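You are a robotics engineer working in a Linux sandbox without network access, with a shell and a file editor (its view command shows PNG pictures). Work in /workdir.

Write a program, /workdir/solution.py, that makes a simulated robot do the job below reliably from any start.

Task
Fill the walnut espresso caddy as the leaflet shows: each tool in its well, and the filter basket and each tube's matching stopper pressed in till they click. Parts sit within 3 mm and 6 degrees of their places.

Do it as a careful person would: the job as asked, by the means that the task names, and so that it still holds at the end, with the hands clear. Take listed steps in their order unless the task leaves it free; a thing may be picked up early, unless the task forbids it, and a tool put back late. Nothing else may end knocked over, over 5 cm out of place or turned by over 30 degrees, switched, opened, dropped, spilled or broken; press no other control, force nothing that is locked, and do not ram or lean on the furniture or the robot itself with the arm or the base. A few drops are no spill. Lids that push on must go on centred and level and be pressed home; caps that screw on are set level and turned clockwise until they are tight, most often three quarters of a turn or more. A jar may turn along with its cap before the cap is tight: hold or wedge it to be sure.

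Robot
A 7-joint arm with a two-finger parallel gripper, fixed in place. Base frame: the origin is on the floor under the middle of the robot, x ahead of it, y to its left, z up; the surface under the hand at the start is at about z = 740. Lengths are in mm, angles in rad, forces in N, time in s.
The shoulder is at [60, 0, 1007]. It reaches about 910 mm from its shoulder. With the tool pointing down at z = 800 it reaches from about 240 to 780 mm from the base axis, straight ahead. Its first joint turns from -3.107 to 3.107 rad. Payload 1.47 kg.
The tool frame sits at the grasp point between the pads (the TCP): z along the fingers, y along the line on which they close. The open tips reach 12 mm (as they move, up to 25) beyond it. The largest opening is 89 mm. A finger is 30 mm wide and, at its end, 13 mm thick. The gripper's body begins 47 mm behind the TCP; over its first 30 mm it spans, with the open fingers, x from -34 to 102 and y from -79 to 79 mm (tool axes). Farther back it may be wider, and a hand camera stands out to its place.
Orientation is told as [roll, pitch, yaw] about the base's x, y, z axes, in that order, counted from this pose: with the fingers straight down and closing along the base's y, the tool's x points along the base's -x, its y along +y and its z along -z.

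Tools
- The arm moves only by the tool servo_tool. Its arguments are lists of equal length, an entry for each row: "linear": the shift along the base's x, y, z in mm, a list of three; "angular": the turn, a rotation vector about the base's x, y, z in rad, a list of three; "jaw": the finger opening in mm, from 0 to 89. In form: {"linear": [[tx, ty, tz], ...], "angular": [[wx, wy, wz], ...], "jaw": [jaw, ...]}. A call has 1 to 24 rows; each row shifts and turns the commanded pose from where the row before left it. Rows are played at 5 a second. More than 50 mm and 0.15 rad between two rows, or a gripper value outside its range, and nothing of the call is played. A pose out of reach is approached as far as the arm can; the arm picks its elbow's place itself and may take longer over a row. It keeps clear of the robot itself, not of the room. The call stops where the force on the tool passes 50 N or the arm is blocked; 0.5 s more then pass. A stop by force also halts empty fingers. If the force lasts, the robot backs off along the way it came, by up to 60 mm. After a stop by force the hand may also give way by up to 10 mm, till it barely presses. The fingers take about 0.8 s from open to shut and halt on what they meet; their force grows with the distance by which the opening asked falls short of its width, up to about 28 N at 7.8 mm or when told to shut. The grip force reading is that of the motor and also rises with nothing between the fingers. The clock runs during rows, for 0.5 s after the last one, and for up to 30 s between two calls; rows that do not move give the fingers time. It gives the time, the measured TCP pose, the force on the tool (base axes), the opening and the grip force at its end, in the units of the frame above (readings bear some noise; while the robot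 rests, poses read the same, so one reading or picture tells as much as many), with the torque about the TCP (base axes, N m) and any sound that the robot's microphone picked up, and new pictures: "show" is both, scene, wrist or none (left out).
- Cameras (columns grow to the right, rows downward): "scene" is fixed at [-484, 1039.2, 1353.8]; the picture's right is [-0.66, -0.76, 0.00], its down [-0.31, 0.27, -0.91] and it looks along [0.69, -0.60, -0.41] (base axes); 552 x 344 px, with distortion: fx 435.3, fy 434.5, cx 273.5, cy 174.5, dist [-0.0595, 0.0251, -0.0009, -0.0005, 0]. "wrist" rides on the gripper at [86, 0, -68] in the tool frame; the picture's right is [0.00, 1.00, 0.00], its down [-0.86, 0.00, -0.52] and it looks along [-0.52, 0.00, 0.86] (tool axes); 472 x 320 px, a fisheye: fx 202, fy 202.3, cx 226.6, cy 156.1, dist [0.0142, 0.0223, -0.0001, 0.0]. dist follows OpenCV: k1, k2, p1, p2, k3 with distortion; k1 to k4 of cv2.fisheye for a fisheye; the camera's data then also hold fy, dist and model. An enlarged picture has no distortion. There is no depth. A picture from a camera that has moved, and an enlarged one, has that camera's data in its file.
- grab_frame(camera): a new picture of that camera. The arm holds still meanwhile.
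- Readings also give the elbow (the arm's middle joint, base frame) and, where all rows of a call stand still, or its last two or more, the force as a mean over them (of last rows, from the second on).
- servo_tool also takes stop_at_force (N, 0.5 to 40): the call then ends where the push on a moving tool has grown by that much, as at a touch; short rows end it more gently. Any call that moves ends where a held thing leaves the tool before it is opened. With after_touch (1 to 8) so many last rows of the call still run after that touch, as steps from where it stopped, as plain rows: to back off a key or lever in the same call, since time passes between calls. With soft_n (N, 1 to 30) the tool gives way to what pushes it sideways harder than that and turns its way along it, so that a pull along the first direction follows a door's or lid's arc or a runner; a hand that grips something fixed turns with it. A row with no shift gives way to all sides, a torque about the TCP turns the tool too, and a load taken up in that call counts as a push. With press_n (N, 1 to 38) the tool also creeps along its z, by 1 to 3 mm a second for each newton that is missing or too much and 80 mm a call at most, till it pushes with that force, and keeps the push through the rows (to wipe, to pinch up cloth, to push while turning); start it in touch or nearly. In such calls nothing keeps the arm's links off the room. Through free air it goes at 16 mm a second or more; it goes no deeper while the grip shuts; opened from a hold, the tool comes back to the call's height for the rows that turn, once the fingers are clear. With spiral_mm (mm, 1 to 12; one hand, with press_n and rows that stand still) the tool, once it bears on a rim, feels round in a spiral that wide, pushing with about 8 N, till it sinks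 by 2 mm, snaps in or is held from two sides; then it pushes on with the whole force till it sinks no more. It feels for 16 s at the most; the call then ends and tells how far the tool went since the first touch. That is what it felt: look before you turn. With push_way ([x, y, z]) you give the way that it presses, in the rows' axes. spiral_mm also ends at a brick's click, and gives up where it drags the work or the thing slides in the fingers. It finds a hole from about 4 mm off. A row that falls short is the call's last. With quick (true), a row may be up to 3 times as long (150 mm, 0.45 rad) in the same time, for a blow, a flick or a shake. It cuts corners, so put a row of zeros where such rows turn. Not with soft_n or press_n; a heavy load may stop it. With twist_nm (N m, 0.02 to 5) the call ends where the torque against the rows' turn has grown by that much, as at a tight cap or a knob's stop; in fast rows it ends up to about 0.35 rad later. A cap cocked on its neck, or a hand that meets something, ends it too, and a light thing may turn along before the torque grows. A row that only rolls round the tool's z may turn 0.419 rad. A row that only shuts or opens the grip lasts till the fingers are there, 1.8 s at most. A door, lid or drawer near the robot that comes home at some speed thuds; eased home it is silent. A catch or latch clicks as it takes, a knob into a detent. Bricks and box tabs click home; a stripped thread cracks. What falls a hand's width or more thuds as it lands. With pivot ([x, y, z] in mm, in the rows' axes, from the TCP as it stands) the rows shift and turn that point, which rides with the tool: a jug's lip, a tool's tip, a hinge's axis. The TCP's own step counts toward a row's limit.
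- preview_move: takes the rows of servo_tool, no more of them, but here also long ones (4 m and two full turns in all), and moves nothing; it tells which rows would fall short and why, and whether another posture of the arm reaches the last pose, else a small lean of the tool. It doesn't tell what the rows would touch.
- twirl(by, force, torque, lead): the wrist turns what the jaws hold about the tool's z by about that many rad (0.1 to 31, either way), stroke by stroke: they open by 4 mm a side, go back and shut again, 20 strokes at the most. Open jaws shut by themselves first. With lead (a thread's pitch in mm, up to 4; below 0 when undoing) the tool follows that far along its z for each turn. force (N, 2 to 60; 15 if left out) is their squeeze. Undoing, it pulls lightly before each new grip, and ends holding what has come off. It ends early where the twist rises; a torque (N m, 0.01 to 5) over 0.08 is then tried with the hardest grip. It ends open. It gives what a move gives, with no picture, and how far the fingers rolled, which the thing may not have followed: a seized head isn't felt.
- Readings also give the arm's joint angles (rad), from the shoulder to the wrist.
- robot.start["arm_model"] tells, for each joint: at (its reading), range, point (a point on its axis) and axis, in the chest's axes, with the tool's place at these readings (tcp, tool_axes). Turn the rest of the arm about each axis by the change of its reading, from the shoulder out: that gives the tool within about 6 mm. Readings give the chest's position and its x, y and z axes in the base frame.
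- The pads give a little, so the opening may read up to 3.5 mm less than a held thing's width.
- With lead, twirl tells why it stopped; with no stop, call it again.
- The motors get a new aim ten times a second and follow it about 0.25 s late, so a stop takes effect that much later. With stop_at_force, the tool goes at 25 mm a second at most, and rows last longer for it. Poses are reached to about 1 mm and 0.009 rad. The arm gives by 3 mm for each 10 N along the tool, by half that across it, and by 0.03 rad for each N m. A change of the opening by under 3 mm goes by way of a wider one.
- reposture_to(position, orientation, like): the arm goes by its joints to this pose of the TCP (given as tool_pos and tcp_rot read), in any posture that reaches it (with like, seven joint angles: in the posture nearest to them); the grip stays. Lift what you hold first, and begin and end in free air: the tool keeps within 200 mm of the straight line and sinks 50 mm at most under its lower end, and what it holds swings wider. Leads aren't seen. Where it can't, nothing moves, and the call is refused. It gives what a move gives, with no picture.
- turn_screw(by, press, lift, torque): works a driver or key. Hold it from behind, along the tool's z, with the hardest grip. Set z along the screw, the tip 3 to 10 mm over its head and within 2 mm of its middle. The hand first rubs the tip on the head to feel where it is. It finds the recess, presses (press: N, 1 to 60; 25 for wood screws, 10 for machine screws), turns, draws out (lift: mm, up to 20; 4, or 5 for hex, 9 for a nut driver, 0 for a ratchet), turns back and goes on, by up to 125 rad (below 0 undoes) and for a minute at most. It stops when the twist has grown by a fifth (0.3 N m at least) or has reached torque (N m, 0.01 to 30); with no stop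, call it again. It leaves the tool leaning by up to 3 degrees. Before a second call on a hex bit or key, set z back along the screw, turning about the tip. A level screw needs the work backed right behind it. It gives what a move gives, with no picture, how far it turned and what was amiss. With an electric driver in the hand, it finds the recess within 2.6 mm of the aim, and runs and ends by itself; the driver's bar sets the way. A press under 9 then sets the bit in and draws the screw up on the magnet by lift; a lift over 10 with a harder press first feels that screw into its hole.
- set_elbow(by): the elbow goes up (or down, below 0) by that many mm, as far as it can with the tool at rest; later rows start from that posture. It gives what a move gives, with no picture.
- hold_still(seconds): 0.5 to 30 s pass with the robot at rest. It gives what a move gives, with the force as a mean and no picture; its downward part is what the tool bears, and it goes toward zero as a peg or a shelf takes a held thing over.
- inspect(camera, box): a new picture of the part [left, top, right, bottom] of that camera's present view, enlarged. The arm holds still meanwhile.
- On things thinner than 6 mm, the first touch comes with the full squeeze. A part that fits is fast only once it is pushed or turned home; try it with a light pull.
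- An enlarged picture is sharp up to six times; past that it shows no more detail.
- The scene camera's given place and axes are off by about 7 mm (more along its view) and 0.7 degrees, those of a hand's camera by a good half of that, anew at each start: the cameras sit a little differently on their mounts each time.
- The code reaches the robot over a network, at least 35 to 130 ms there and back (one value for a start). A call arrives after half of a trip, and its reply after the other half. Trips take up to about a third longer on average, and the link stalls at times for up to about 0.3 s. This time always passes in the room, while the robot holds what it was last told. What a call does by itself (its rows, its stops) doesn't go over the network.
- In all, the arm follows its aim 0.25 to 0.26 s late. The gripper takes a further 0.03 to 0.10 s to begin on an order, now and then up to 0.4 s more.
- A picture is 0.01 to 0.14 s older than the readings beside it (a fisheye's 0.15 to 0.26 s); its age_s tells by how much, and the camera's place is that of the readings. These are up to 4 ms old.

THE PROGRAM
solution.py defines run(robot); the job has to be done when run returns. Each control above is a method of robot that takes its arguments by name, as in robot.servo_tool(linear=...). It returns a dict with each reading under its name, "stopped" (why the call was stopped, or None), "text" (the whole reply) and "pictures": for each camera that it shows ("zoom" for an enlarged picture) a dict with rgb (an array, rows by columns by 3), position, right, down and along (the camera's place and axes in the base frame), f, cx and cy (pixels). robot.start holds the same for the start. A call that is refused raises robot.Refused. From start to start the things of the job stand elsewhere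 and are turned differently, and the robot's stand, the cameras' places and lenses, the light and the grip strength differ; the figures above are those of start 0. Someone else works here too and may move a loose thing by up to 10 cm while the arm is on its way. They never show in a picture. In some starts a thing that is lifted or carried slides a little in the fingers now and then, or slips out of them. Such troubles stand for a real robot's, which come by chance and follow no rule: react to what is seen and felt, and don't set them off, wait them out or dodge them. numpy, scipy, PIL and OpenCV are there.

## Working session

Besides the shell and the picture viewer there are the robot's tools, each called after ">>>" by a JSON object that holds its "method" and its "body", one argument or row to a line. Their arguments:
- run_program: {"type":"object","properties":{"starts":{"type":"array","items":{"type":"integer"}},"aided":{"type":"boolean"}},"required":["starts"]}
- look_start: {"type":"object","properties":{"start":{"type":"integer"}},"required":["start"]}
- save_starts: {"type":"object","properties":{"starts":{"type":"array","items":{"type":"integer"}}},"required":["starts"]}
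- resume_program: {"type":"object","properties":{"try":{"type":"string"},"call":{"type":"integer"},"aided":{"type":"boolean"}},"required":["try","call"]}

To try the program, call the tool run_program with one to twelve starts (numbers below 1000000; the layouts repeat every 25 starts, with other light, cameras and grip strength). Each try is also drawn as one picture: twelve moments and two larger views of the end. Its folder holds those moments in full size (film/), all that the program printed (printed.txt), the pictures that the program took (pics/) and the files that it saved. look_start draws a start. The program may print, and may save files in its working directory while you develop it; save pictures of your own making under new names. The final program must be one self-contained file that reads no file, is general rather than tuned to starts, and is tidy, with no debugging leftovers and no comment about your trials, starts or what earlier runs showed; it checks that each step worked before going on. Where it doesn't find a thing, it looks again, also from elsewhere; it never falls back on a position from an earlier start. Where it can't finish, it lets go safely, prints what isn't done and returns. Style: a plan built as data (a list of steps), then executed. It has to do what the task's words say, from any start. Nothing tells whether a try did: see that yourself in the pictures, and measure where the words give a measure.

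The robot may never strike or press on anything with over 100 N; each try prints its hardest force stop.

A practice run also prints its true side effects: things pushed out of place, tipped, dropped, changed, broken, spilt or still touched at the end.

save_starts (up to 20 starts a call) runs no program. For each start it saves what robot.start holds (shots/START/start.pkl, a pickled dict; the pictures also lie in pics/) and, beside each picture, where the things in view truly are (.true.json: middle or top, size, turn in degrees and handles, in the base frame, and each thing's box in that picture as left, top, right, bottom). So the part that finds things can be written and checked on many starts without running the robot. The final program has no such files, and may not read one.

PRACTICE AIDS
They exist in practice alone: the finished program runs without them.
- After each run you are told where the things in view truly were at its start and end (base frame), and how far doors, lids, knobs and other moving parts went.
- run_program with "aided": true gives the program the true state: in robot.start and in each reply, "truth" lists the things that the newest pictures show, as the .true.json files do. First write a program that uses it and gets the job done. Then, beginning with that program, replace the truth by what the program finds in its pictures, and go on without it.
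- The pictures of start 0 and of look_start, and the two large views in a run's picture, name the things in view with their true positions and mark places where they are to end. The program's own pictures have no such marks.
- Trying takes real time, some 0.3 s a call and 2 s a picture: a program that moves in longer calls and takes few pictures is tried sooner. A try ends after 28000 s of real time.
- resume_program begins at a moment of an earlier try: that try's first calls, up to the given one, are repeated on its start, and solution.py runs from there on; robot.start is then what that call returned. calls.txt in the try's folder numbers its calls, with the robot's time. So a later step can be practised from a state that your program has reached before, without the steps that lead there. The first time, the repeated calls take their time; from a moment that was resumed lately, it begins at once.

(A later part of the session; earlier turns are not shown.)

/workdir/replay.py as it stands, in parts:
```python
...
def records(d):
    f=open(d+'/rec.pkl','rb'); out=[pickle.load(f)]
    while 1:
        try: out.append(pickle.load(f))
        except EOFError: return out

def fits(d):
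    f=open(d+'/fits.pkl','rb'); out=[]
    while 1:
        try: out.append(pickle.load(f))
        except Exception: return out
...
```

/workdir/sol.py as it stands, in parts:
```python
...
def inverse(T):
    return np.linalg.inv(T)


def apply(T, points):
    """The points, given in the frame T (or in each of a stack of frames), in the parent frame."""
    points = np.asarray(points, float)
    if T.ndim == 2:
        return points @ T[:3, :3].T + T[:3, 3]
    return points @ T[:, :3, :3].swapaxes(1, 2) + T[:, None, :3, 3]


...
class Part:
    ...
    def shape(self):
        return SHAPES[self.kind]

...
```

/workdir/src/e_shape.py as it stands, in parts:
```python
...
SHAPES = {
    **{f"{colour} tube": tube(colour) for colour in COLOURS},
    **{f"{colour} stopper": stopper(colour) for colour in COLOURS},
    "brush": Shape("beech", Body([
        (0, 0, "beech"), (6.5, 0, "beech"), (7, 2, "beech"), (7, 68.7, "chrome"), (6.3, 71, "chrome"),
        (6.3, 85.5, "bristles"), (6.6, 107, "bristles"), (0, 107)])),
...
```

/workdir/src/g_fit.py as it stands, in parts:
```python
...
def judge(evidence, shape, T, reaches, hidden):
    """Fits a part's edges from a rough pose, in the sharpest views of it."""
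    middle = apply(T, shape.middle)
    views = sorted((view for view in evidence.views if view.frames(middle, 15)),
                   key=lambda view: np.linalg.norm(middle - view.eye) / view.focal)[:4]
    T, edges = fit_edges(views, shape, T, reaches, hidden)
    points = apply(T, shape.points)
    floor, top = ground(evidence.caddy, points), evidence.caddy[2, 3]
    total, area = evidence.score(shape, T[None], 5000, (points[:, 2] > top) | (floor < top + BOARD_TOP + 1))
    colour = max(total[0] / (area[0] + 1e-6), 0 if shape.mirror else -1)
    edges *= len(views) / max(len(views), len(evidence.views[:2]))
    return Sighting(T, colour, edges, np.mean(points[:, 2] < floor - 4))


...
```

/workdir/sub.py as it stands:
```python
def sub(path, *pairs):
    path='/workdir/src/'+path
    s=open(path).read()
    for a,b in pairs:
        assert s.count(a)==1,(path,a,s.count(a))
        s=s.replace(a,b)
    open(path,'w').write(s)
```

```bash
cd /workdir; cat src/a_base.py src/b_model.py src/e_shape.py src/f_colour.py
```

```text
"""Fill the walnut espresso caddy as its leaflet shows.

The hand camera is calibrated on the caddy, the parts are found by their colours and outlines, and each step of
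PLAN is then carried out: look closely, grip, check the grip, carry, seat by feel, and check the result.
Lengths are in mm, angles in rad, forces in N. Poses are 4 x 4 matrices in the base frame.
"""
from contextlib import suppress
from dataclasses import dataclass, replace
from itertools import cycle, product

import cv2
import numpy as np
from scipy.spatial.transform import Rotation

# ---------------------------------------------------------------------------------------------------- geometry

UP = np.array([0.0, 0.0, 1.0])


def unit(v):
    v = np.asarray(v, float)
    return v / (np.linalg.norm(v, axis=-1, keepdims=True) + 1e-12)


def pose(position=(0, 0, 0), turn=(0, 0, 0)):
    """A pose from a position and a rotation vector or matrix."""
    turn = np.asarray(turn, float)
    T = np.eye(4)
    T[:3, :3] = turn if turn.ndim == 2 else Rotation.from_rotvec(turn).as_matrix()
    T[:3, 3] = position
    return T


def poses(positions, turns):
    """A stack of poses from positions and a stack of rotation matrices."""
    stack = np.tile(np.eye(4), (len(turns), 1, 1))
    stack[:, :3, :3], stack[:, :3, 3] = turns, positions
    return stack


def inverse(T):
    return np.linalg.inv(T)


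def apply(T, points):
    """The points, given in the frame T (or in each of a stack of frames), in the parent frame."""
    points = np.asarray(points, float)
    if T.ndim == 2:
        return points @ T[:3, :3].T + T[:3, 3]
    return points @ T[:, :3, :3].swapaxes(1, 2) + T[:, None, :3, 3]


def shifted(T, by):
    moved = T.copy()
    moved[..., :3, 3] += by
    return moved


def turned(T, by, about):
    """T turned by a rotation vector about a point."""
    return pose(about, by) @ shifted(T, -np.asarray(about, float))


def lifted(T, height):
    """T, or each of a stack of poses, raised to at least that height."""
    return shifted(T, np.maximum(height - T[..., 2, 3], 0)[..., None] * UP)


def euler(order, angles):
    """Rotation matrices from angles in degrees, about fixed axes."""
    return Rotation.from_euler(order, angles, degrees=True).as_matrix()


def difference(A, B):
    """The shift and the rotation vector that lead from A to B."""
    return B[:3, 3] - A[:3, 3], Rotation.from_matrix(B[:3, :3] @ A[:3, :3].T).as_rotvec()


def angle(a, b):
    return float(np.arccos(np.clip(np.dot(unit(a), unit(b)), -1, 1)))


def ring(radius, height, count):
    t = (np.arange(count) + 0.5) * 2 * np.pi / count
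    return np.c_[radius * np.cos(t), radius * np.sin(t), np.full(count, float(height))]


# ---------------------------------------------------------------------------------------------------- the hand

def mirrored(x, y, z):
    return [(x, y, z), (x, (-y[1], -y[0]), z)]


# Boxes (x range, y range, z range) in the tool frame: knuckles, body, plug, camera with its stalk, wrist.
HAND_BOXES = mirrored((-8, 8), (45, 81), (-92, -42)) + [
    ((-30, 30), (-48, 48), (-80, -47)), ((-38, 38), (-48, 48), (-150, -80)), ((-55, -30), (-18, 18), (-124, -80)),
    ((74, 104), (-16, 16), (-92, -58)), ((35, 80), (-8, 8), (-125, -80)), ((-48, 48), (-48, 48), (-290, -150))]


def fingertip(opening):
    """How far the finger tips reach beyond the TCP."""
    return -30 + np.sqrt(55 ** 2 - (opening / 2 - 9) ** 2)


def finger_boxes(opening):
    half, tip = opening / 2, fingertip(opening)
    return (mirrored((-15.5, 15.5), (half, half + 7), (tip - 38, tip))
            + mirrored((-10, 10), (half + 7, half + 13), (tip - 38, tip - 4))
            + mirrored((-15.5, 15.5), (half + 1, half + 20), (tip - 52, tip - 36))
            + mirrored((-15.5, 15.5), (half + 1, half + 35), (tip - 70, tip - 48)))


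def box_corners(box, margin=0.0):
    return np.array(np.meshgrid(*[(low - margin, high + margin) for low, high in box])).reshape(3, -1).T


# ---------------------------------------------------------------------------------------------------- the caddy

# The caddy's frame lies in the middle of its top face: x along it, y toward the row of tubes.
CADDY_HALF = (162, 76)
BOARD_MIDDLE, BOARD_HALF = (0, 62), (380, 160)
BOARD_TOP, TABLE_TOP, TABLE_FRONT = -29.6, -41.6, -135
WELLS = {  # x, y, radius and depth
    "red tube": (-135, 45, 13.1, 24), "teal tube": (-95, 45, 13.1, 24), "yellow tube": (-55, 45, 13.1, 24),
    "brush": (-17, 40, 7.6, 24), "cup": (29, 40, 27.2, 20), "inner glass": (85, 40, 21.7, 16),
    "outer glass": (134, 40, 21.7, 16), "tamper": (-124, -35, 26.2, 12), "leveller": (-56, -35, 29.2, 12),
    "portafilter": (118, -35, 31.2, 10)}
DOTS = {(-135, 20): (165, 60, 60), (-95, 20): (70, 135, 130), (-55, 20): (215, 170, 70)}
DOT_RADIUS = 6
CADDY_HEIGHT = 782


def caddy_outline():
    """Points and tangents along the edges of the caddy's top face."""
    circles = [well[:3] for well in WELLS.values()] + [(x, y, DOT_RADIUS) for x, y in DOTS]
    rims = [ring(r, 0, int(16 + r)) for _, _, r in circles]
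    points = [rim + (x, y, 0) for rim, (x, y, _) in zip(rims, circles)]
    tangents = [unit(np.cross(UP, rim)) for rim in rims]
    for side in (-1, 1):
        for along, count in ((0, 40), (1, 20)):
            edge = np.zeros((count, 3))
            edge[:, along] = np.linspace(-1, 1, count) * (CADDY_HALF[along] - 15)
            edge[:, 1 - along] = side * CADDY_HALF[1 - along]
            points.append(edge)
            tangents.append(np.tile(np.eye(3)[along], (count, 1)))
    return np.vstack(points), np.vstack(tangents)


def caddy_block(caddy):
    return apply(caddy, box_corners([(-half, half) for half in CADDY_HALF] + [(BOARD_TOP, 0)]))


def ground(caddy, points):
    """The height of the well, the caddy, the board or the table under the points."""
    flat = (points[..., :2] - caddy[:2, 3]) @ caddy[:2, :2]
    on_board, on_caddy = (abs(flat - BOARD_MIDDLE) < BOARD_HALF).all(-1), (abs(flat) < CADDY_HALF).all(-1)
    wells, height = np.array(list(WELLS.values())), np.where(on_board, BOARD_TOP, TABLE_TOP)
    in_well = np.square(flat[on_caddy][:, None] - wells[:, :2]).sum(-1) < np.square(wells[:, 2] + 2)
    height[on_caddy] = -(in_well * wells[:, 3]).max(1)
    return caddy[2, 3] + height


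# ---------------------------------------------------------------------------------------------------- the parts

class Body:
    """A solid of revolution about the z of its frame. The profile lists (radius, height, material up to the next)."""

    def __init__(self, profile, marks=(), frame=np.eye(4)):
        self.frame = frame
        self.corners = np.array([(0, profile[0][1])] + [p[:2] for p in profile[1:]], float)
        self.materials = [p[2] for p in profile[:-1]]
        self.steps = np.diff(self.corners, axis=0)
        bends = [angle(a, b) > 0.5 for a, b in zip(self.steps, self.steps[1:])]
        self.circles = list(marks) + [tuple(corner) for corner, bend, below, above in zip(
            self.corners[1:], bends, self.materials, self.materials[1:]) if bend or below != above]

    def stations(self, pitch):
        """Evenly spaced places on the profile: radius, height, direction, length and material."""
        for corner, step, material in zip(self.corners, self.steps, self.materials):
            count = int(np.ceil(np.linalg.norm(step) / pitch))
            for k in range(count):
                yield *(corner + step * (k + 0.5) / count), unit(step), np.linalg.norm(step) / count, material

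    def skin(self, pitch):
        """Points on the surface, their normals scaled by the area that each stands for, and their materials."""
        points, normals, materials = [], [], []
        for radius, height, (outward, upward), length, material in self.stations(pitch):
            count = max(int(2 * np.pi * radius / pitch), 3)
            points.append(ring(radius, height, count))
            normals.append(ring(upward, -outward, count) * length * 2 * np.pi * radius / count)
            materials += [material] * count
        return apply(self.frame, np.vstack(points)), np.vstack(normals) @ self.frame[:3, :3].T, materials

    def outline(self, eye, pitch):
        """Points and tangents of the circles, and of the limbs that are seen from the eye."""
        eye = apply(inverse(self.frame), eye)
        points = [ring(radius, height, int(2 * np.pi * radius / pitch)) for radius, height in self.circles]
        tangents = [unit(np.cross(UP, circle)) for circle in points]
        for radius, height, (outward, upward), _, _ in self.stations(pitch):
            grazing = (radius * upward + outward * (eye[2] - height)) / (upward * np.hypot(*eye[:2]) + 1e-9)
            if abs(grazing) < 0.9:
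                around = np.arctan2(eye[1], eye[0]) + np.arccos(grazing) * np.array([-1, 1])
                radial = np.c_[np.cos(around), np.sin(around), [0, 0]]
                points.append(radial * radius + UP * height)
                tangents.append(radial * outward + UP * upward)
        return apply(self.frame, np.vstack(points)), np.vstack(tangents) @ self.frame[:3, :3].T

    def slabs(self):
        """The solid cut into short lengths, each given by the points of its two end circles."""
        radii, heights = self.corners[1:-1].T
        cuts = np.linspace(heights[0], heights[-1], 2 + int(np.ptp(heights) / 12))
        for low, high in zip(cuts, cuts[1:]):
            radius = np.interp(np.linspace(low, high, 12), heights, radii).max()
            yield apply(self.frame, np.vstack([ring(radius, low, 20), ring(radius, high, 20)]))

    def holds(self, points, margin):
        """Which points lie deeper in the solid than the margin."""
        local = (points - self.frame[:3, 3]) @ self.frame[:3, :3]
        radii, heights = self.corners[1:-1].T
        inside = (local[..., 2] > heights[0] + margin) & (local[..., 2] < heights[-1] - margin)
        return inside & (np.hypot(local[..., 0], local[..., 1]) < np.interp(local[..., 2], heights, radii) - margin)


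class Shape:
    """A part's form and the materials that give it away. Its frame lies in the middle of its foot, with z upward."""

    def __init__(self, telltale, *bodies):
        self.telltale, self.bodies, self.round = telltale.split(), bodies, len(bodies) == 1
        self.radius, self.height = bodies[0].corners.max(0)
        skins = [body.skin(np.clip(self.radius / 3.5, 4, 7)) for body in bodies]
        self.points, self.normals, self.materials = map(np.concatenate, zip(*skins))
        self.mirror = set(self.materials) <= {"chrome", "steel"}  # its colours may be those of anything about it
        self.hull = np.vstack([apply(body.frame, ring(*corner, 16)) for body in bodies for corner in body.corners[1:-1]])
        self.slabs = [slab for body in bodies for slab in body.slabs()]
        self.middle = (self.hull.min(0) + self.hull.max(0)) / 2
        self.reach = np.linalg.norm(self.hull - self.middle, axis=1).max()
        patch = self.points[np.isin(self.materials, self.telltale)]
        self.patch, self.patch_radius = patch.mean(0), np.sort(np.ptp(patch, axis=0))[1] / 2

    def contains(self, T, point):
        return any(body.holds(apply(inverse(T), point), -2) for body in self.bodies)

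    def hides(self, T, eye, points, margin=0.25):
        """Which points the part, at the pose T, hides from the eye."""
        eye, points = apply(inverse(T), eye), apply(inverse(T), points)
        rays = unit(eye - points)
        start = np.maximum(((self.middle - points) * rays).sum(1) - self.reach, 0)
        path = points[:, None] + rays[:, None] * (start[:, None] + np.arange(1, 2 * self.reach, 1.5))[..., None]
        return np.any([body.holds(path, margin).any(1) for body in self.bodies], axis=0)

    def outline(self, T, eye):
        """Points and tangents of the edges that the part, at the pose T, shows to the eye."""
        outlines = [body.outline(apply(inverse(T), eye), min(self.radius / 5, 2.5)) for body in self.bodies]
        points, tangents = map(np.vstack, zip(*outlines))
        points, tangents = apply(T, points), tangents @ T[:3, :3].T
        seen = ~self.hides(T, eye, points)
        return points[seen], tangents[seen]


def tube(colour):
    return Shape(colour, Body([(0, 0, "beans"), (12, 0, "beans"), (12.5, 1.2, "beans"), (12.5, 52, colour),
                               (12.5, 74, "glass"), (12.5, 85, "glass"), (0, 85)], marks=[(10.8, 85)]))


def stopper(colour):
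    corners = (0, 0), (8.8, 0), (10.6, 1.5), (10.6, 9), (13.5, 9), (13.5, 19.6), (12, 21), (0, 21)
    return Shape(colour, Body([(*corner, colour) for corner in corners]))


COLOURS = ("red", "teal", "yellow")
SHAPES = {
    **{f"{colour} tube": tube(colour) for colour in COLOURS},
    **{f"{colour} stopper": stopper(colour) for colour in COLOURS},
    "brush": Shape("beech", Body([
        (0, 0, "beech"), (6.5, 0, "beech"), (7, 2, "beech"), (7, 68.7, "chrome"), (6.3, 71, "chrome"),
        (6.3, 85.5, "bristles"), (6.6, 107, "bristles"), (0, 107)])),
    "cup": Shape("black hollow", Body([
        (0, 0, "black"), (26, 0, "black"), (26.5, 1.2, "black"), (26.5, 58, "hollow"), (0, 58)], marks=[(25.2, 58)])),
    "glass": Shape("glass", Body([
        (0, 0, "glass"), (20.5, 0, "glass"), (21, 1.2, "glass"), (21, 56, "glass"), (0, 56)],
        marks=[(21.1, 26), (21.1, 42)])),
    "tamper": Shape("walnut", Body([
        (0, 0, "chrome"), (24.8, 0, "chrome"), (25.5, 1.5, "chrome"), (25.5, 7.5, "steel"), (12.8, 9, "walnut"),
        (9.7, 20, "walnut"), (9.7, 35, "walnut"), (15.8, 53, "walnut"), (16.8, 60, "walnut"), (16.4, 64, "walnut"),
        (15.2, 67.5, "walnut"), (13.3, 70.5, "walnut"), (10.8, 73, "walnut"), (0, 73)], marks=[(24, 9)])),
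    "leveller": Shape("copper", Body([
        (0, 0, "chrome"), (27.5, 0, "chrome"), (28.5, 2.5, "chrome"), (28.5, 14, "copper"), (28.2, 31, "copper"),
        (27.1, 34, "copper"), (0, 34)])),
    "basket": Shape("steel", Body([
        (0, 0, "chrome"), (25, 0, "chrome"), (26.5, 2, "chrome"), (26.5, 25, "chrome"), (29.5, 25, "chrome"),
        (29.5, 26, "steel"), (0, 26)], marks=[(25.8, 26)])),
    "portafilter": Shape(
        "black",
        Body([(0, 0, "chrome"), (29, 0, "chrome"), (30.5, 2, "chrome"), (30.5, 32, "chrome"), (0, 32)], marks=[(27.2, 32)]),
        Body([(0, 30, "chrome"), (5, 30, "chrome"), (5, 52, "black"), (7.6, 52, "black"), (11.3, 55, "black"),
              (11.3, 135.5, "black"), (10, 137, "black"), (0, 137)], frame=pose((0, 0, 23), (0, -np.pi / 2, 0)))),
}
CLOTH = Shape("paper", Body([(0, 0, "paper"), (85, 0, "paper"), (60, 60, "paper"), (25, 130, "paper"), (0, 130)]))


class Sheet:
    """The leaflet's face. Its frame lies in the middle of its lower edge, with y toward its back."""
    half_width, length, lean = 210, 297, 0.47
    slope = np.array([0, np.sin(lean), np.cos(lean)])
    middle, reach = np.zeros(3), 210

    def __init__(self):
        edge, _ = self.outline(np.eye(4), None)
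        inward = np.where(edge[:, 2:] > 0, np.outer(-np.sign(edge[:, 0]), (1, 0, 0)), self.slope)
        self.points = np.vstack([edge + 6 * inward, edge - 8 * inward])
        self.normals = np.tile(np.cross((1, 0, 0), self.slope), (len(self.points), 1))
        self.materials = np.repeat(["paper", "table"], len(edge))
        self.hull = self.at(*np.array([(-1, 1, -1, 1), (0, 0, 1, 1)]) * [[self.half_width], [self.length]])
        self.slabs = [self.slope * up + box_corners([(-213, 213), (-2, 60), (0, 6)]) for up in range(0, self.length, 6)]

    def at(self, across, up):
        return np.outer(across, (1, 0, 0)) + np.outer(up, self.slope)

    def outline(self, T, _eye):
        across, up = np.arange(-200, 201, 8), np.arange(5, 150, 8)
        points = np.vstack([self.at(across, 0 * across)] + [self.at(0 * up + side * self.half_width, up) for side in (-1, 1)])
        tangents = np.array([(1, 0, 0)] * len(across) + [self.slope] * 2 * len(up))
        return apply(T, points), tangents @ T[:3, :3].T


LEAFLET = Sheet()


# ---------------------------------------------------------------------------------------------------- finding the parts

# Mean, spread and correlations of log(red / green), log(blue / green) and log(brightness), relative to the board.
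MATERIALS = {
    "board": ((0.00, 0.00, -0.01), (0.02, 0.03, 0.18), (-0.4, -0.4, 0.3)),
    "table": ((0.09, -0.10, -0.37), (0.03, 0.07, 0.18), (-0.8, -0.4, 0.4)),
    "red": ((0.70, 0.12, -0.70), (0.20, 0.11, 0.37), (0.0, -0.3, 0.7)),
    "teal": ((-0.68, 0.21, -0.54), (0.20, 0.08, 0.32), (-0.6, -0.2, 0.7)),
    "yellow": ((0.11, -0.77, -0.36), (0.05, 0.25, 0.36), (-0.6, -0.7, 0.5)),
    "beans": ((-0.14, 0.15, -0.67), (0.04, 0.05, 0.25), (-0.6, -0.2, 0.4)),
    "glass": ((-0.16, 0.12, -0.31), (0.05, 0.06, 0.20), (-0.6, 0.1, -0.1)),
    "black": ((-0.05, 0.11, -1.20), (0.06, 0.11, 0.32), (-0.8, -0.3, 0.3)),
    "hollow": ((-0.05, 0.09, -1.85), (0.06, 0.10, 0.55), (-0.7, -0.3, 0.3)),
    "walnut": ((0.16, -0.01, -1.03), (0.07, 0.11, 0.32), (-0.8, -0.5, 0.6)),
    "copper": ((0.53, -0.53, -0.75), (0.09, 0.20, 0.45), (-0.8, -0.7, 0.7)),
    "steel": ((-0.14, 0.27, -0.27), (0.03, 0.04, 0.40), (-0.3, -0.2, 0.5)),
    "beech": ((0.16, -0.24, -0.51), (0.04, 0.08, 0.25), (-0.8, -0.5, 0.6)),
    "bristles": ((0.04, -0.09, -0.58), (0.03, 0.06, 0.27), (-0.7, -0.6, 0.7)),
    "paper": ((-0.10, 0.18, 0.15), (0.025, 0.05, 0.22), (-0.6, -0.3, 0.3)),
}
LAYERS = {material: index for index, material in enumerate(MATERIALS)}


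def board_colour(views, caddy):
    grid = plane_grid(shifted(caddy @ pose((*BOARD_MIDDLE, 0)), UP * BOARD_TOP), *np.subtract(BOARD_HALF, 10), 8)
    bare = ground(caddy, grid) < caddy[2, 3] + BOARD_TOP + 1
    return np.median(np.vstack([view.sample(view.smooth, grid)[view.shows(grid) & bare] for view in views]), axis=0)


def likeness(view):
    """For each material and pixel: from 1 where it looks like that material to -1 where it looks like another."""
    red, green, blue = cv2.split(np.log(view.smooth * np.float32(150 / view.camera.white) + 10))
    colour = np.reshape([red - green, blue - green, (red + green + blue) / 3 - np.float32(np.log(160))], (3, -1))
    density = []
    for mean, spread, (a, b, c) in MATERIALS.values():
        root = np.linalg.cholesky(np.outer(spread, spread) * [[1, a, b], [a, 1, c], [b, c, 1]]).astype(np.float32)
        distance = np.square(np.linalg.inv(root) @ (colour - np.float32(mean)[:, None])).sum(0)
        density.append(1 / np.square(np.square(1 + distance / 5)) / np.diag(root).prod())
    density = np.reshape(density, (-1, *red.shape))
    rivals = density[:2].sum(0) + 0.1 * (density.sum(0) - density) + 0.05
    return (density - rivals) / (density + rivals) * view.free


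class Evidence:
    """What some views say about the materials at any place. A match counts for little where no wood lies behind it."""
    SCALE = 127

    def __init__(self, views, caddy, clutter=()):
        self.views, self.caddy, self.layers = views, caddy, []
        table = apply(caddy, box_corners([(-650, 520), (TABLE_FRONT, 520), (TABLE_TOP, TABLE_TOP)]))
        for view in views:
            trust = np.where(view.hull_mask([table]) & ~view.hull_mask(clutter), 1, 0.25).astype(np.float32)
            layers = likeness(view) * self.SCALE
            self.layers.append(np.minimum(layers, layers * trust).astype(np.int8))

    def explain(self, solids):
        """Lets the pixels of these solids no longer speak for anything else."""
        for view, layers in zip(self.views, self.layers):
            covered = view.hull_mask(solids)
            layers[:, covered] = np.minimum(layers[:, covered], 0)

    def peaks(self, shape, region, count):
        """The places in the region (x and y ranges about the caddy) most like the part's telltale patch."""
        (left, right), (front, back) = region
        x, y, z = np.meshgrid(np.arange(left, right, 5), np.arange(front, back, 5), np.arange(TABLE_TOP + 11, 65, 10))
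        grid = apply(self.caddy, np.stack([x, y, z], -1).reshape(len(x), -1, 3)).astype(np.float32)
        total, seen = 0, 0.7
        for view, layers in zip(self.views, self.layers):
            blur = max(int(1.5 * shape.patch_radius * view.focal / (view.eye[2] - self.caddy[2, 3])), 1)
            layer = layers[[LAYERS[material] for material in shape.telltale]].max(0, initial=0) / np.float32(self.SCALE)
            values = view.sample(np.sqrt(cv2.blur(layer, (blur, blur)) + 1e-4) * view.free, grid)
            total, seen = total + values, seen + (values != 0)
        score, grid, found = (total / seen).ravel(), grid.reshape(-1, 3), []
        while len(found) < count and score.max() > 0.1:
            found.append(grid[score.argmax()])
            score[np.hypot(*(grid - found[-1]).T[:2]) < 2 * shape.patch_radius + 8] = -1
        return found

    def score(self, shape, tried, count=240, exposed=True):
        """For a stack of poses: the evidence summed over the part's exposed area in all views, and that area."""
        pick = np.flatnonzero((shape.materials != "chrome") & exposed)
        pick = pick[::1 + len(pick) // count]
        layer = np.array([LAYERS[material] for material in shape.materials[pick]], int)
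        points = np.c_[shape.points[pick], np.ones(len(pick))].T.astype(np.float32)
        middles = apply(tried, [shape.middle])[:, 0]
        total, area = np.zeros(len(tried)), np.zeros(len(tried))
        for view, layers in zip(self.views, self.layers):
            if not view.frames(middles, -60 - shape.reach).any():
                continue
            x, y, depth = ((view.matrix @ tried).astype(np.float32) @ points).swapaxes(0, 1)
            column, row = ((v / np.maximum(depth, 1) + 0.5).astype(np.int32) for v in (x, y))
            inside = (column > 0) & (column < view.size[0]) & (row > 0) & (row < view.size[1]) & (depth > 1)
            pixel = (row * view.size[0] + column) * inside
            toward = np.einsum("ni,nij->nj", unit(view.eye - middles), tried[:, :3, :3])
            facing = np.maximum(toward @ shape.normals[pick].T, 0) * inside
            total += (layers.ravel()[pixel + layer * view.free.size] * facing).sum(1)
            area += (view.free.ravel()[pixel] * facing).sum(1)
        return total / self.SCALE, area

    def climb(self, shape, T, spread, turning, rest=lambda tried: tried, rounds=9):
        """Improves a pose by trying random neighbours, ever closer. Gives it with its mean and total evidence."""
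        random = np.random.default_rng(0)
        for scale in 0.75 ** np.arange(rounds):
            steps = random.normal(size=(50, 6)) * scale * np.r_[spread, spread, 0, turning]
            steps[0] = 0
            turns = Rotation.from_rotvec(steps[:, 3:]).as_matrix() @ T[:3, :3]
            tried = rest(poses(apply(T, shape.middle) + steps[:, :3] - turns @ shape.middle, turns))
            total, area = self.score(shape, tried)
            T = tried[total.argmax()]
        return T, total.max() / (area[total.argmax()] + 1e-6), total.max()
```

```bash
cd /workdir; cat src/j_parts.py src/h_arm.py
```

```text
# ---------------------------------------------------------------------------------------------------- handling the parts

@dataclass(frozen=True)
class Part:
    """A part of the job: how it is gripped and where it belongs."""
    kind: str
    width: float  # between the pads
    band: tuple  # the stretch of its axis on which the pads may bear
    aims: tuple  # places on that axis to grip at
    well: str
    foot: float  # the seated foot's height over the caddy's top
    entry: float  # how deep the fingers take the foot in
    carrier: str = ""  # the part that it clicks into
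    spare: float = 0  # how far short of its seat the fingers let it go
    thumb: float = 0  # the opening with which the finger tips press it home
    lip: float = 0  # how much wider than its body it is where it is gripped

    @property
    def shape(self):
        return SHAPES[self.kind]

    @property
    def taking(self):
        """The openings from and to which the fingers move to take the part."""
        return self.width + 11, self.width

    @property
    def leaving(self):
        return self.width, self.width + 8

    def fills(self, opening, margin):
        """Whether the fingers, shut to that opening, may have the part between them."""
        return self.width - self.lip - margin < opening < self.width + margin

    def as_it_lies(self, T):
        """The part as the fingers can take it at the pose T: a lip that is on the ground leaves them only the body."""
        return replace(self, width=self.width - self.lip, band=(4, 20), aims=(8,)) if self.lip and T[2, 2] < -0.9 else self

    def seat(self, caddy):
        return caddy @ pose((*WELLS[self.well][:2], self.foot))

    def sits(self, caddy, T):
        """Whether the pose T is in the seat; a part that clicks in may still lack its last push."""
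        local = inverse(self.seat(caddy)) @ T
        off = apply(local, self.shape.middle) - self.shape.middle
        axes = [2] if self.shape.round else [0, 2]
        square = (local[axes, axes] > np.cos([0.1, 0.15][:len(axes)])).all()
        return square and np.hypot(*off[:2]) < 3 and -3 < off[2] < (4.5 if self.carrier else 2.8)

    def seen_seated(self, caddy, sighting):
        """Whether a sighting shows the part in its seat, where much of its colour may be covered."""
        return sighting.edges > 0.3 and sighting.colour > -0.75 and self.sits(caddy, sighting.pose)


PARTS = {
    **{f"{colour} tube": Part(f"{colour} tube", 25, (4, 83), (62, 44), f"{colour} tube", -24, 24) for colour in COLOURS},
    **{f"{colour} stopper": Part(f"{colour} stopper", 27, (9, 20), (16, 13.5, 20, 0), f"{colour} tube", 52, 7,
                                 f"{colour} tube", 2, 5)
       for colour in COLOURS},
    "brush": Part("brush", 14, (4, 69), (66, 53), "brush", -24, 24),
    "cup": Part("cup", 53, (3, 57), (48, 36), "cup", -20, 20),
    "inner glass": Part("glass", 42, (3, 55), (46, 34), "inner glass", -16, 16),
    "outer glass": Part("glass", 42, (3, 55), (46, 34), "outer glass", -16, 16),
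    "tamper": Part("tamper", 33.5, (57, 65), (61, 45), "tamper", -12, 12),
    "leveller": Part("leveller", 56.5, (4, 33), (28, 18), "leveller", -12, 12),
    "portafilter": Part("portafilter", 22.5, (56, 134), (68, 82), "portafilter", -10, 10),
    "basket": Part("basket", 59, (25, 26), (25.5,), "portafilter", -3, 16, "portafilter", 9, 46, 6),
}
SEARCH_ORDER = ("leveller", "cup", *(f"{colour} {kind}" for kind in ("tube", "stopper") for colour in COLOURS),
                "portafilter", "tamper", "basket", "inner glass", "outer glass", "brush")
PITCHES = np.unique(np.outer((-1, 1), (0, 10, 20, 30, 40, 45, 50, 55, 60, 75, 90, 105, 120, 135, 150, 165, 180)))
DEPTHS = (12, 9.5, 7.5, 5, 2.5, 0.5, -1.5, -4, -9)  # how far the finger tips pass the place aimed at
FOREARM = np.vstack([ring(55, -15, 12), ring(30, -50, 8), ring(0, -58, 1)])
SPINS = poses(0, euler("z", np.arange(0, 360, 15)[:, None]))


def possible_holds(part, more_aims=()):
    """The tool's poses in the part's frame at which the pads get a good bite, and the cost of each."""
    shape, tip, found = part.shape, fingertip(part.width), []
    band, hand = np.outer(np.linspace(*part.band, 100), UP), hand_points(part.width + 5)
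    rolls = [0] if shape.round else [0, -20, 20, 180, 160, 200]
    for pitch, aim, depth, roll in product(PITCHES, (*part.aims, *more_aims), DEPTHS, rolls):
        hold = pose(UP * aim, euler("yz", (pitch, roll)) @ DOWNWARD) @ pose(UP * (depth - tip))
        x, _, z = apply(inverse(hold), band).T
        bite = np.minimum(15 - abs(x), np.minimum(tip - z, z - tip + 36)).max()
        hold = shape.bodies[-1].frame @ hold
        if bite > min(4, part.width / 5) and not any(body.holds(apply(hold, hand), -1.5).any() for body in shape.bodies):
            shallow = max(30 - (tip - z[abs(x) < 15]).max(), 0) / 25
            foot_out_of_sight = max(-inverse(hold)[0, 3], 0) / 80
            found.append((hold, 6 / min(bite, 11) + shallow + foot_out_of_sight))
    return map(np.array, zip(*found))


def levelled(shape, T):
    """A round part's pose, spun so that its y is level."""
    if not shape.round or abs(T[2, 2]) > 0.9995:
        return T
    return T @ pose(turn=UP * np.arctan2(T[2, 1], T[2, 0]))


class Planner:
    """Chooses how to hold a part and where to take it: to its seat, or else to a better place for a new grip."""

    def __init__(self, part, chain, caddy, relief):
        self.part, self.shape, self.chain, self.caddy, self.relief = part, part.shape, chain, caddy, relief

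    def options(self, T, holds, costs, openings, most_tilt=1.1):
        """For each hold: its cost with that of having the hand on the part at T, and the best pose for that."""
        tools = levelled(self.shape, T) @ (SPINS if self.shape.round else SPINS[:1]) @ holds[:, None]
        tilt, slant = np.arccos(np.clip(-tools[..., 2, 2], -1, 1)), tools[..., 2, 1]
        total = np.where((tilt < most_tilt) & (abs(slant) < 0.45), 3 * (tilt / most_tilt) ** 2 + 4 * slant ** 2, np.inf)
        total += costs[:, None]
        hand = hand_points(*openings)
        for measure in (lambda some: self.relief.tightness(some, hand), self.strain):
            live = np.isfinite(total) & (total < total.min() + 8)
            total[~live] = np.inf
            if live.any():
                total[live] += measure(tools[live])
        return total.min(1), tools[np.arange(len(holds)), total.argmin(1)]

    def strain(self, tools):
        """The cost to the arm of being at these poses, and of rising from them."""
        joints, awkward = self.chain.solve(tools)
        gaps = np.min([self.relief.gaps(frames, FOREARM, [3])[0] for frames in self.chain.forearm(joints)], axis=0)
        return np.where(gaps > 8, awkward + 0.2 * self.chain.solve(shifted(tools, 150 * UP))[1], np.inf)

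    def seats(self):
        yield shifted(self.part.seat(self.caddy), UP * self.part.spare), 0

    def standing_places(self):
        """Upright poses on the board, each with the cost of the risk that a slender part topples."""
        wobble = max(self.shape.height / self.shape.radius - 8, 0)
        turns = [0] if self.shape.round else np.arange(8) * np.pi / 4
        radius = (self.shape.radius if self.shape.round else self.shape.reach) + 12
        for spot, turn in product(self.relief.free_spots(self.chain.shoulder, radius, 4), turns):
            yield self.set_down(spot, pose(turn=UP * turn)[:3, :3]), wobble

    def lying_places(self):
        """Poses on its side, on the board or just over it, each with the cost of standing it up from there."""
        holds, costs = possible_holds(self.part)
        costs[abs(holds[:, 2, 2] + 0.66) > 0.2] = np.inf
        standing = [self.options(T, holds, costs, self.part.leaving)[0] for T, _ in self.standing_places()]
        costs = np.min(standing, axis=0, initial=np.inf)
        for spot in self.relief.free_spots(self.chain.shoulder, self.shape.reach + 12, 3) if self.shape.round else ():
            for heading in range(0, 360, 45):
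                T = self.set_down(spot, euler("yz", (90, heading)))
                onward = self.options(T, holds, costs, self.part.taking)[0].min()
                yield from ((T, onward), (shifted(T, UP * 12), onward + 3))

    def set_down(self, spot, turn):
        return resting(self.shape, self.caddy, poses(spot - turn @ self.shape.middle, turn[None]))[0]

    def destination(self, holds, costs, seat=True):
        """The index of the best hold, the tool's pose when the part is put down, and whether that is in its seat."""
        best = (np.inf, None, None, False)
        stages = (0, self.seats, 0.4), (6, self.standing_places, 1.1), (9, self.seats, 1.1), (11, self.lying_places, 1.1)
        for detour, places, most_tilt in stages:
            final = places == self.seats
            if best[0] < costs.min() + 1.5 * detour or (final and not seat):
                continue
            for T, onward in places():
                total, tools = self.options(T, holds, costs + detour + onward, self.part.leaving, most_tilt)
                if total.min() < best[0]:
                    best = (total.min(), total.argmin(), tools[total.argmin()], final)
        if best[1] is None:
            raise Blocked("there is no place to take it to")
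        return best[1:]

    def pick(self, T, shake):
        """The best hold on the part at T and the tool's pose for it. Shake adds chance, for a try in another way."""
        random, part = np.random.default_rng(shake), self.part.as_it_lies(T)
        holds, costs = possible_holds(part, random.uniform(*part.band, min(shake, 2)))
        costs += shake * random.random(len(costs))
        costs, tools = self.options(T, holds, costs, self.part.taking)
        if not np.isfinite(costs).any():
            raise Blocked("the hand cannot get at it")
        index = self.destination(holds, costs)[0]
        return holds[index], tools[index]

    def thumb(self, T):
        """The tool's pose with the finger tips 5 mm over the top of the part at T."""
        hold = pose(UP * (self.shape.height + 5 + fingertip(self.part.thumb)), DOWNWARD)
        costs, tools = self.options(T, hold[None], np.zeros(1), [self.part.thumb])
        if not np.isfinite(costs[0]):
            raise Blocked("the hand cannot get at it")
        return tools[0]


# ---------------------------------------------------------------------------------------------------- the arm

DOWNWARD = np.diag([-1.0, 1.0, -1.0])
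JAW_OPEN = 89
GIVE = np.array([0.15, 0.15, 0.3])  # mm for each N


class Trouble(Exception):
    """A step did not go as planned."""


class Blocked(Trouble):
    """There is no room for the hand at a part."""


class Refusal(Trouble):
    """The robot would not take a call."""


class Chain:
    """The arm's kinematics. It works on stacks of postures, and favours those with the elbow up."""

    def __init__(self, start):
        model, chest = start["arm_model"], pose(start["chest position"], np.transpose(start["chest axes"]))
        self.reference, self.limits = np.array(model["at"]), np.array(model["range"])
        self.points, self.axes = apply(chest, model["point"]), unit(model["axis"]) @ chest[:3, :3].T
        self.tool = chest @ pose(model["tcp"], np.transpose(model["tool_axes"]))
        self.shoulder = self.points[1]

    def forward(self, joints):
        """The tool's poses, and a point on each joint's axis with its direction."""
        frames, points, axes = np.tile(np.eye(4), (len(joints), 1, 1)), [], []
        for point, axis, by in zip(self.points, self.axes, (joints - self.reference).T):
            points.append(frames[:, :3, :3] @ point + frames[:, :3, 3])
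            axes.append(frames[:, :3, :3] @ axis)
            turns = Rotation.from_rotvec(np.outer(by, axis)).as_matrix()
            frames = frames @ poses(point - turns @ point, turns)
        return frames @ self.tool, np.stack(points, 1), np.stack(axes, 1)

    def solve(self, tools):
        """The postures for a stack of tool poses, and how awkward each is: infinite where it is out of reach."""
        bearing = np.arctan2(*(tools[:, 1::-1, 3] - self.shoulder[1::-1]).T)
        roll = np.arctan2(tools[:, 1, 0] + tools[:, 0, 1], tools[:, 0, 0] - tools[:, 1, 1])
        joints = np.tile([0, 0.2, 0, 1.7, 0, 1.3, 0], (len(tools), 1))
        joints[:, 0], joints[:, 6] = bearing, bearing - roll
        for care in [1] * 8 + [0] * 5:
            reached, points, axes = self.forward(joints)
            turn = Rotation.from_matrix(tools[:, :3, :3] @ reached[:, :3, :3].swapaxes(1, 2)).as_rotvec()
            error = np.c_[(tools - reached)[:, :3, 3] / 300, turn]
            rates = np.concatenate([np.cross(axes, reached[:, None, :3, 3] - points) / 300, axes], 2)
            unroll = care * np.array([0, 0, 0.02, 0, 0.002, 0, 0])
            pull = rates @ error[..., None] - (unroll * joints)[..., None]
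            step = np.linalg.solve(rates @ rates.swapaxes(1, 2) + np.diag(unroll + 2e-4), pull)[..., 0]
            joints += step / np.maximum(abs(step).max(1, keepdims=True) / 0.5, 1)
        joints[:, 6] = (joints[:, 6] + np.pi) % (2 * np.pi) - np.pi
        room = np.minimum(joints - self.limits[:, 0], self.limits[:, 1] - joints).min(1)
        agility = np.linalg.svd(rates, compute_uv=False)[:, -1]
        fine = (abs(error).max(1) < 1e-3) & (room > 0.08) & (agility > 0.09) & (joints[:, 3] > 0.5)
        rolled, flat_wrist = np.square(joints[:, [2, 4]]) @ (0.5, 0.05), 2 * np.clip(0.35 - joints[:, 5], 0, 0.5)
        cramped = 15 * np.maximum(-0.5 - joints[:, 1], 0)
        return joints, np.where(fine, (0.1 / agility) ** 2 + 0.1 / room + rolled + flat_wrist + cramped, np.inf)

    def forearm(self, joints):
        """Frames at the wrist's middle and some way up the forearm, for a stack of postures."""
        _, points, axes = self.forward(joints)
        return [poses(points[:, 5] - back * axes[:, 4], np.tile(np.eye(3), (len(joints), 1, 1))) for back in (0, 90)]


class Arm:
    """The robot's controls. It keeps the tool's measured pose, and the aim: the pose that the tool was last told."""

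    def __init__(self, robot):
        self.robot, self.chain = robot, Chain(robot.start)
        self.camera = Camera(robot.start["pictures"]["wrist"])
        self.sounds, self.still = "", False
        self.note(robot.start)
        self.aim, self.jaw = self.tool, self.opening

    def note(self, reply):
        self.tool = pose(reply["tool_pos"], Rotation.from_euler("xyz", reply["tcp_rot"]).as_matrix() @ DOWNWARD)
        self.joints, self.opening = np.array(reply["joint angles"]), reply["grip_width"]
        self.force, self.stopped = np.array(reply.get("mean force", reply["wrist_force"])), reply["stopped"]
        self.sounds += str(reply.get("heard", ""))

    def call(self, control, **arguments):
        try:
            self.note(getattr(self.robot, control)(**arguments))
        except self.robot.Refused as refusal:
            raise Refusal(f"the robot refused: {refusal}") from refusal
        self.still = control == "hold_still"

    def rest(self):
        if not self.still:
            self.call("hold_still", seconds=0.5)

    def rows(self, count, shift=(0, 0, 0), turn=(0, 0, 0), **options):
        self.call("servo_tool", linear=[list(map(float, shift))] * count, angular=[list(map(float, turn))] * count,
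                  jaw=[float(self.jaw)] * count, **options)

    def grip(self, opening):
        self.jaw = min(opening, JAW_OPEN)
        self.rows(1)

    def slide(self, goal, step=30, **options):
        """Moves straight toward a pose. Tells whether it got there without a stop."""
        shift, turn = difference(self.aim, goal)
        count = int(np.clip(np.ceil(max(np.linalg.norm(shift) / step, np.linalg.norm(turn) / 0.1)), 1, 24))
        self.rows(count, shift / count, turn / count, **options)
        self.aim = goal
        if self.stopped:
            left = np.dot(goal[:3, 3] - self.tool[:3, 3], unit(shift))
            share = left / max(np.linalg.norm(shift), abs(left), 1e-6)
            self.aim = shifted(turned(goal, -turn * share, goal[:3, 3]), -unit(shift) * left)
        return not self.stopped

    def move(self, goal, step=30, **options):
        """Moves straight to a pose through free air. A stop for a thing that has left the fingers is passed over."""
        for _ in range(2):
            if self.slide(goal, step, **options) or "left the tool" not in self.stopped:
                break
        if self.stopped:
            raise Trouble(self.stopped)

    def swing(self, goal, joints, splits=3):
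        """Goes to a pose by turning all joints evenly. A refused way is taken in halves, and at last by rows."""
        position, orientation = goal[:3, 3], Rotation.from_matrix(goal[:3, :3] @ DOWNWARD).as_euler("xyz")
        try:
            self.call("reposture_to", position=position.tolist(), orientation=orientation.tolist(), like=joints.tolist())
        except Refusal:
            if not splits:
                return self.move(goal, 20)
            halfway = (self.joints + joints) / 2
            self.swing(self.chain.forward(halfway[None])[0][0], halfway, splits - 1)
            return self.swing(goal, joints, splits - 1)
        self.aim = self.tool if self.stopped else goal
        if self.stopped:
            raise Trouble(self.stopped)

    def feel_in(self, force):
        """Feels in a spiral for the hole under the held part, pushes it in, and takes the load off again."""
        self.rows(6, press_n=force, spiral_mm=3.5, push_way=(-UP).tolist())
        self.rest()
        self.aim = shifted(self.tool, -self.force * GIVE)
        self.slide(self.tool)

    def look(self, target, radius):
        """An enlarged picture of a ball about the target."""
        self.rest()
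        reply = self.robot.inspect(camera="wrist", box=self.camera.box(self.tool, target, radius))
        return View(reply["pictures"]["zoom"], self.tool, self.opening, self.camera)
```

```bash
cd /workdir; python3 - <<'E'
from sub import sub
sub('g_fit.py',("""    colour = max(total[0] / (area[0] + 1e-6), 0 if shape.mirror else -1)
""","""    colour = max(total[0] / (area[0] + 1e-6), 0 if shape.mirror and T[2, 2] < 0.95 else -1)
"""))
sub('e_shape.py',("# its colours may be those of anything about it","# tilted, it may show the colours of anything"))
E
python3 build.py clean; cat dev4.py; cat > r9.py <<'E'
from q5 import *
name='basket'
for s in (1339,1346):
  d=glob.glob(f'runs/*_start{s}')[-1]; R=records(d); print(d)
  for f in fits(d):
    if f['kind']=='seek' and f['name']==name:
        n=f['views'][-1][0]
        tr=[x for x in R[n][2].get('truth',[]) if 'filter basket' in x['name']]
        print(n,len(f['views']),apply(inverse(f['extra'])@f['T'],SHAPES[name].middle) if f['T'] is not None else None, [ (apply(inverse(f['extra']),x['centre']),x.get('tilt')) for x in tr])
E
python3 r9.py; cat m1.py
```

```text
# ======== flip test
FILLING = [("seat", "portafilter"), ("seat", "basket"), ("press", "basket")]
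PLAN = [("find_caddy",), ("survey",), *FILLING]
_put = Job.put
_dr = dict(n=0, rng=None)
def _put2(j, seat=True):
    a = j.arm; T = a.tool @ inverse(j.hold)
    _dr['rng'] = rng = _dr['rng'] or np.random.default_rng(int(abs(a.tool[:3, 3]).sum() * 100))
    if j.held != 'basket' or _dr['n'] >= 7 or T[2, 2] < 0.95: return _put(j, seat)
    _dr['n'] += 1
    at = apply(j.caddy, (rng.uniform(162, 171), rng.uniform(-30, 30), rng.uniform(35, 55)))
    j.travel(shifted(a.tool, at - T[:3, 3])); T = a.tool @ inverse(j.hold)
    L('DROP', _loc(j, T)); a.grip(65); a.call('hold_still', seconds=1.5); j.release(resting(PARTS['basket'].shape, j.caddy, T[None])[0])
Job.put = _put2
runs/026_start1339
54 12 [215.7 -65.  -14.5] [(array([215.9, -65. , -15.7]), 0)]
94 2 [216.1 -64.4 -16.9] [(array([216. , -64.5, -15.7]), 0)]
123 2 [233.5  21.  -16.6] [(array([232.9,  20.6, -15.7]), 0)]
131 2 [233.4  21.2 -16.9] [(array([232.9,  20.6, -15.7]), 0)]
158 2 [139.6 149.  -16.8] [(array([139.7, 148.4, -15.7]), 0)]
runs/027_start1346
54 12 [280.  -27.7 -15.8] [(array([279.9, -27.9, -15.5]), 0)]
105 2 [280.1 -28.3 -16.1] [(array([279.9, -27.9, -15.5]), 0)]
129 2 [173.9   2.9  19.1] [(array([189.5,   3.3,  -0.5]), 82)]
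130 2 [  78.5 -144.8  -16.5] [(array([189.5,   3.3,  -0.5]), 82)]
166 12 [206.8   5.3  -4.4] [(array([189.5,   3.3,  -0.5]), 82)]
166 12 [206.8   5.3  -4.4] [(array([189.5,   3.3,  -0.5]), 82)]
# m1.py RUNDIR "[call,...]" [cols] : overlays of the (last) part fit made at these calls
import sys,sol,numpy as np,cv2
from replay import *
from show import sheet
def draw(v,shape,T,k=2,size=460,pad=60):
    im=cv2.resize(np.clip(255*(v.rgb/255)**0.7,0,255).astype('u1'),None,fx=k,fy=k,interpolation=cv2.INTER_CUBIC)
    P,_=shape.outline(T,v.eye); U=(v.project(P)+0.5)*k-0.5
    for u in U:
        if abs(u).max()<5000: cv2.circle(im,(int(round(u[0])),int(round(u[1]))),1,(0,255,0),-1)
    m=(U.min(0)+U.max(0))/2; h=np.ptp(U,axis=0).max()/2+pad
    lo=np.clip(m-h,0,im.shape[0]-50).astype(int); hi=np.maximum(m+h,lo+50).astype(int); im=im[lo[1]:hi[1],lo[0]:hi[0]]
    s=size/max(im.shape[:2]); im=cv2.resize(im,None,fx=s,fy=s,interpolation=cv2.INTER_AREA if s<1 else cv2.INTER_CUBIC)
    cv2.putText(im,str(v.n),(3,14),0,0.5,(255,255,0)); return im
if __name__=='__main__':
    ims=[]
    for s,calls in eval(sys.argv[1]):
        d=glob.glob(f'runs/*_start{s}')[-1]; F=fits(d)
        for c in calls:
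            name=None
            if isinstance(c,tuple): c,name=c
            c=max(k for k in picmap(d) if k<=c)
            fs=[f for f in F if f['kind']!='caddy' and c in [v[0] for v in f['views']] and name in (None,f['name'])]
            if not fs: im=cv2.imread(picmap(d)[c]+'.png')[:,:,::-1].copy(); cv2.putText(im,str(c),(3,14),0,0.5,(255,255,0)); ims.append(im); continue
            f=fs[0]; v=[v for v in views(d,f,sol) if v.n==c][0]
            ims.append(draw(v,sol.SHAPES[f['name']],f['T']))
    sheet(ims,int(sys.argv[2]) if len(sys.argv)>2 else 3,'v/a.png')
```

```bash
cd /workdir; cat replay.py | head -60; cat > r10.py <<'E'
from q5 import *
import sys
name='basket'; shape=SHAPES[name]
cases=[]
for d in ('runs/027_start1339','runs/027_start1346','runs/027_start1342',sorted(glob.glob('runs/*_start261'))[-1],sorted(glob.glob('runs/*_start290'))[-1]):
  R=records(d)
  for f in fits(d):
    if f['kind']=='seek' and f['name']==name:
        n=f['views'][-1][0]
        tr=[x for x in R[n][2].get('truth',[]) if 'filter basket' in x['name']]
        print(d,n,len(f['views']),apply(inverse(f['extra'])@f['T'],SHAPES[name].middle), [ (apply(inverse(f['extra']),x['centre']),x.get('tilt')) for x in tr])
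E
python3 r10.py
```

```text
# replay.py RUNDIR : runs the recorded solution.py (or current build with 'new') against the recorded replies
import sys,pickle,cv2,numpy as np,glob
import functools
@functools.lru_cache(None)
def picmap(d):
    calls=[i for i,r in enumerate(records(d)) if i and r[0]=='inspect']
    return dict(zip(calls,sorted((f[:-4] for f in glob.glob(d+'/pics/*_zoom.png')),key=lambda f:int(f.split('/')[-1].split('_')[0]))))
class Done(BaseException): pass
class Replay:
    class Refused(Exception): pass
    def __init__(s,d,upto=10**9):
        s.d=d; s.f=open(d+'/rec.pkl','rb'); s.start=pickle.load(s.f); s.n=0; s.upto=upto
    def __getattr__(s,name):
        def f(**k):
            s.n+=1
            if s.n>s.upto: raise Done
            try: nm,kk,r=pickle.load(s.f)
            except EOFError: raise Done
            if nm!=name: print('DIVERGED',s.n,nm,name); raise Done
            if isinstance(r,str): raise s.Refused(r)
            for c,p in r['pictures'].items(): p['rgb']=cv2.imread(picmap(s.d)[s.n]+'.png')[:,:,::-1].copy()
            return r
        return f
def records(d):
    f=open(d+'/rec.pkl','rb'); out=[pickle.load(f)]
    while 1:
        try: out.append(pickle.load(f))
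        except EOFError: return out

def fits(d):
    f=open(d+'/fits.pkl','rb'); out=[]
    while 1:
        try: out.append(pickle.load(f))
        except Exception: return out
def views(d,fit,sol):
    import json
    class Cam: mount=fit['mount']; white=fit['white']
    V=[]
    for n,tool,op in fit['views']:
        p=json.load(open(picmap(d)[n]+'.json')); p['rgb']=cv2.imread(picmap(d)[n]+'.png')[:,:,::-1].copy()
        v=sol.View(p,tool,op,Cam); v.rgb=p['rgb'].astype('f4'); v.n=n; V.append(v)
    return V
if __name__=='__main__':
    import solution
    try: solution.run(Replay(sys.argv[1],int(sys.argv[2])),False)
    except Done: pass
runs/027_start1339 54 12 [215.7 -65.1 -14.8] [(array([216. , -64.9, -16.4]), 0)]
runs/027_start1339 95 2 [216.3 -64.9 -17.5] [(array([216.2, -64.7, -16.4]), 0)]
runs/027_start1339 120 2 [205.4  21.1  -4.4] [(array([190. ,  22.3,  -1.4]), 82)]
runs/027_start1339 121 2 [ 218.9 -134.7  -12.7] [(array([190. ,  22.3,  -1.4]), 82)]
runs/027_start1339 157 12 [ 290.3 -182.6  -19.8] [(array([190. ,  22.3,  -1.4]), 82)]
runs/027_start1339 157 12 [ 187.2 -155.5  -17.6] [(array([190. ,  22.3,  -1.4]), 82)]
runs/027_start1346 54 12 [280.  -27.7 -15.8] [(array([279.9, -27.9, -15.5]), 0)]
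runs/027_start1346 105 2 [280.1 -28.3 -16.1] [(array([279.9, -27.9, -15.5]), 0)]
runs/027_start1346 129 2 [173.9   2.9  19.1] [(array([189.5,   3.3,  -0.5]), 82)]
runs/027_start1346 130 2 [  78.5 -144.8  -16.5] [(array([189.5,   3.3,  -0.5]), 82)]
runs/027_start1346 166 12 [206.8   5.3  -4.4] [(array([189.5,   3.3,  -0.5]), 82)]
runs/027_start1346 166 12 [206.8   5.3  -4.4] [(array([189.5,   3.3,  -0.5]), 82)]
runs/027_start1342 54 12 [114.1 152.8 -15.5] [(array([114.2, 153.1, -16. ]), 0)]
runs/027_start1342 104 2 [114.3 153.  -16.8] [(array([114.3, 153.1, -16. ]), 0)]
runs/027_start1342 129 2 [178.9 -58.7  -1.6] [(array([178.8, -58.2,  -1. ]), 67)]
runs/027_start1342 137 2 [178.8 -58.6  -1.9] [(array([178.8, -58.2,  -1. ]), 67)]
runs/024_start261 55 12 [183.7 -19.2  -3.7] []
runs/024_start261 62 2 [183.8 -19.2  -3.9] []
runs/024_start261 70 2 [183.7 -18.9  -4.2] []
runs/023_start290 55 12 [176.9 -41.7   0.2] []
runs/023_start290 62 2 [176.9 -41.7  -1.9] []
runs/023_start290 70 2 [176.7 -41.4  -1.6] []
runs/023_start290 97 2 [-293.8   -2.8  -16.6] []
```

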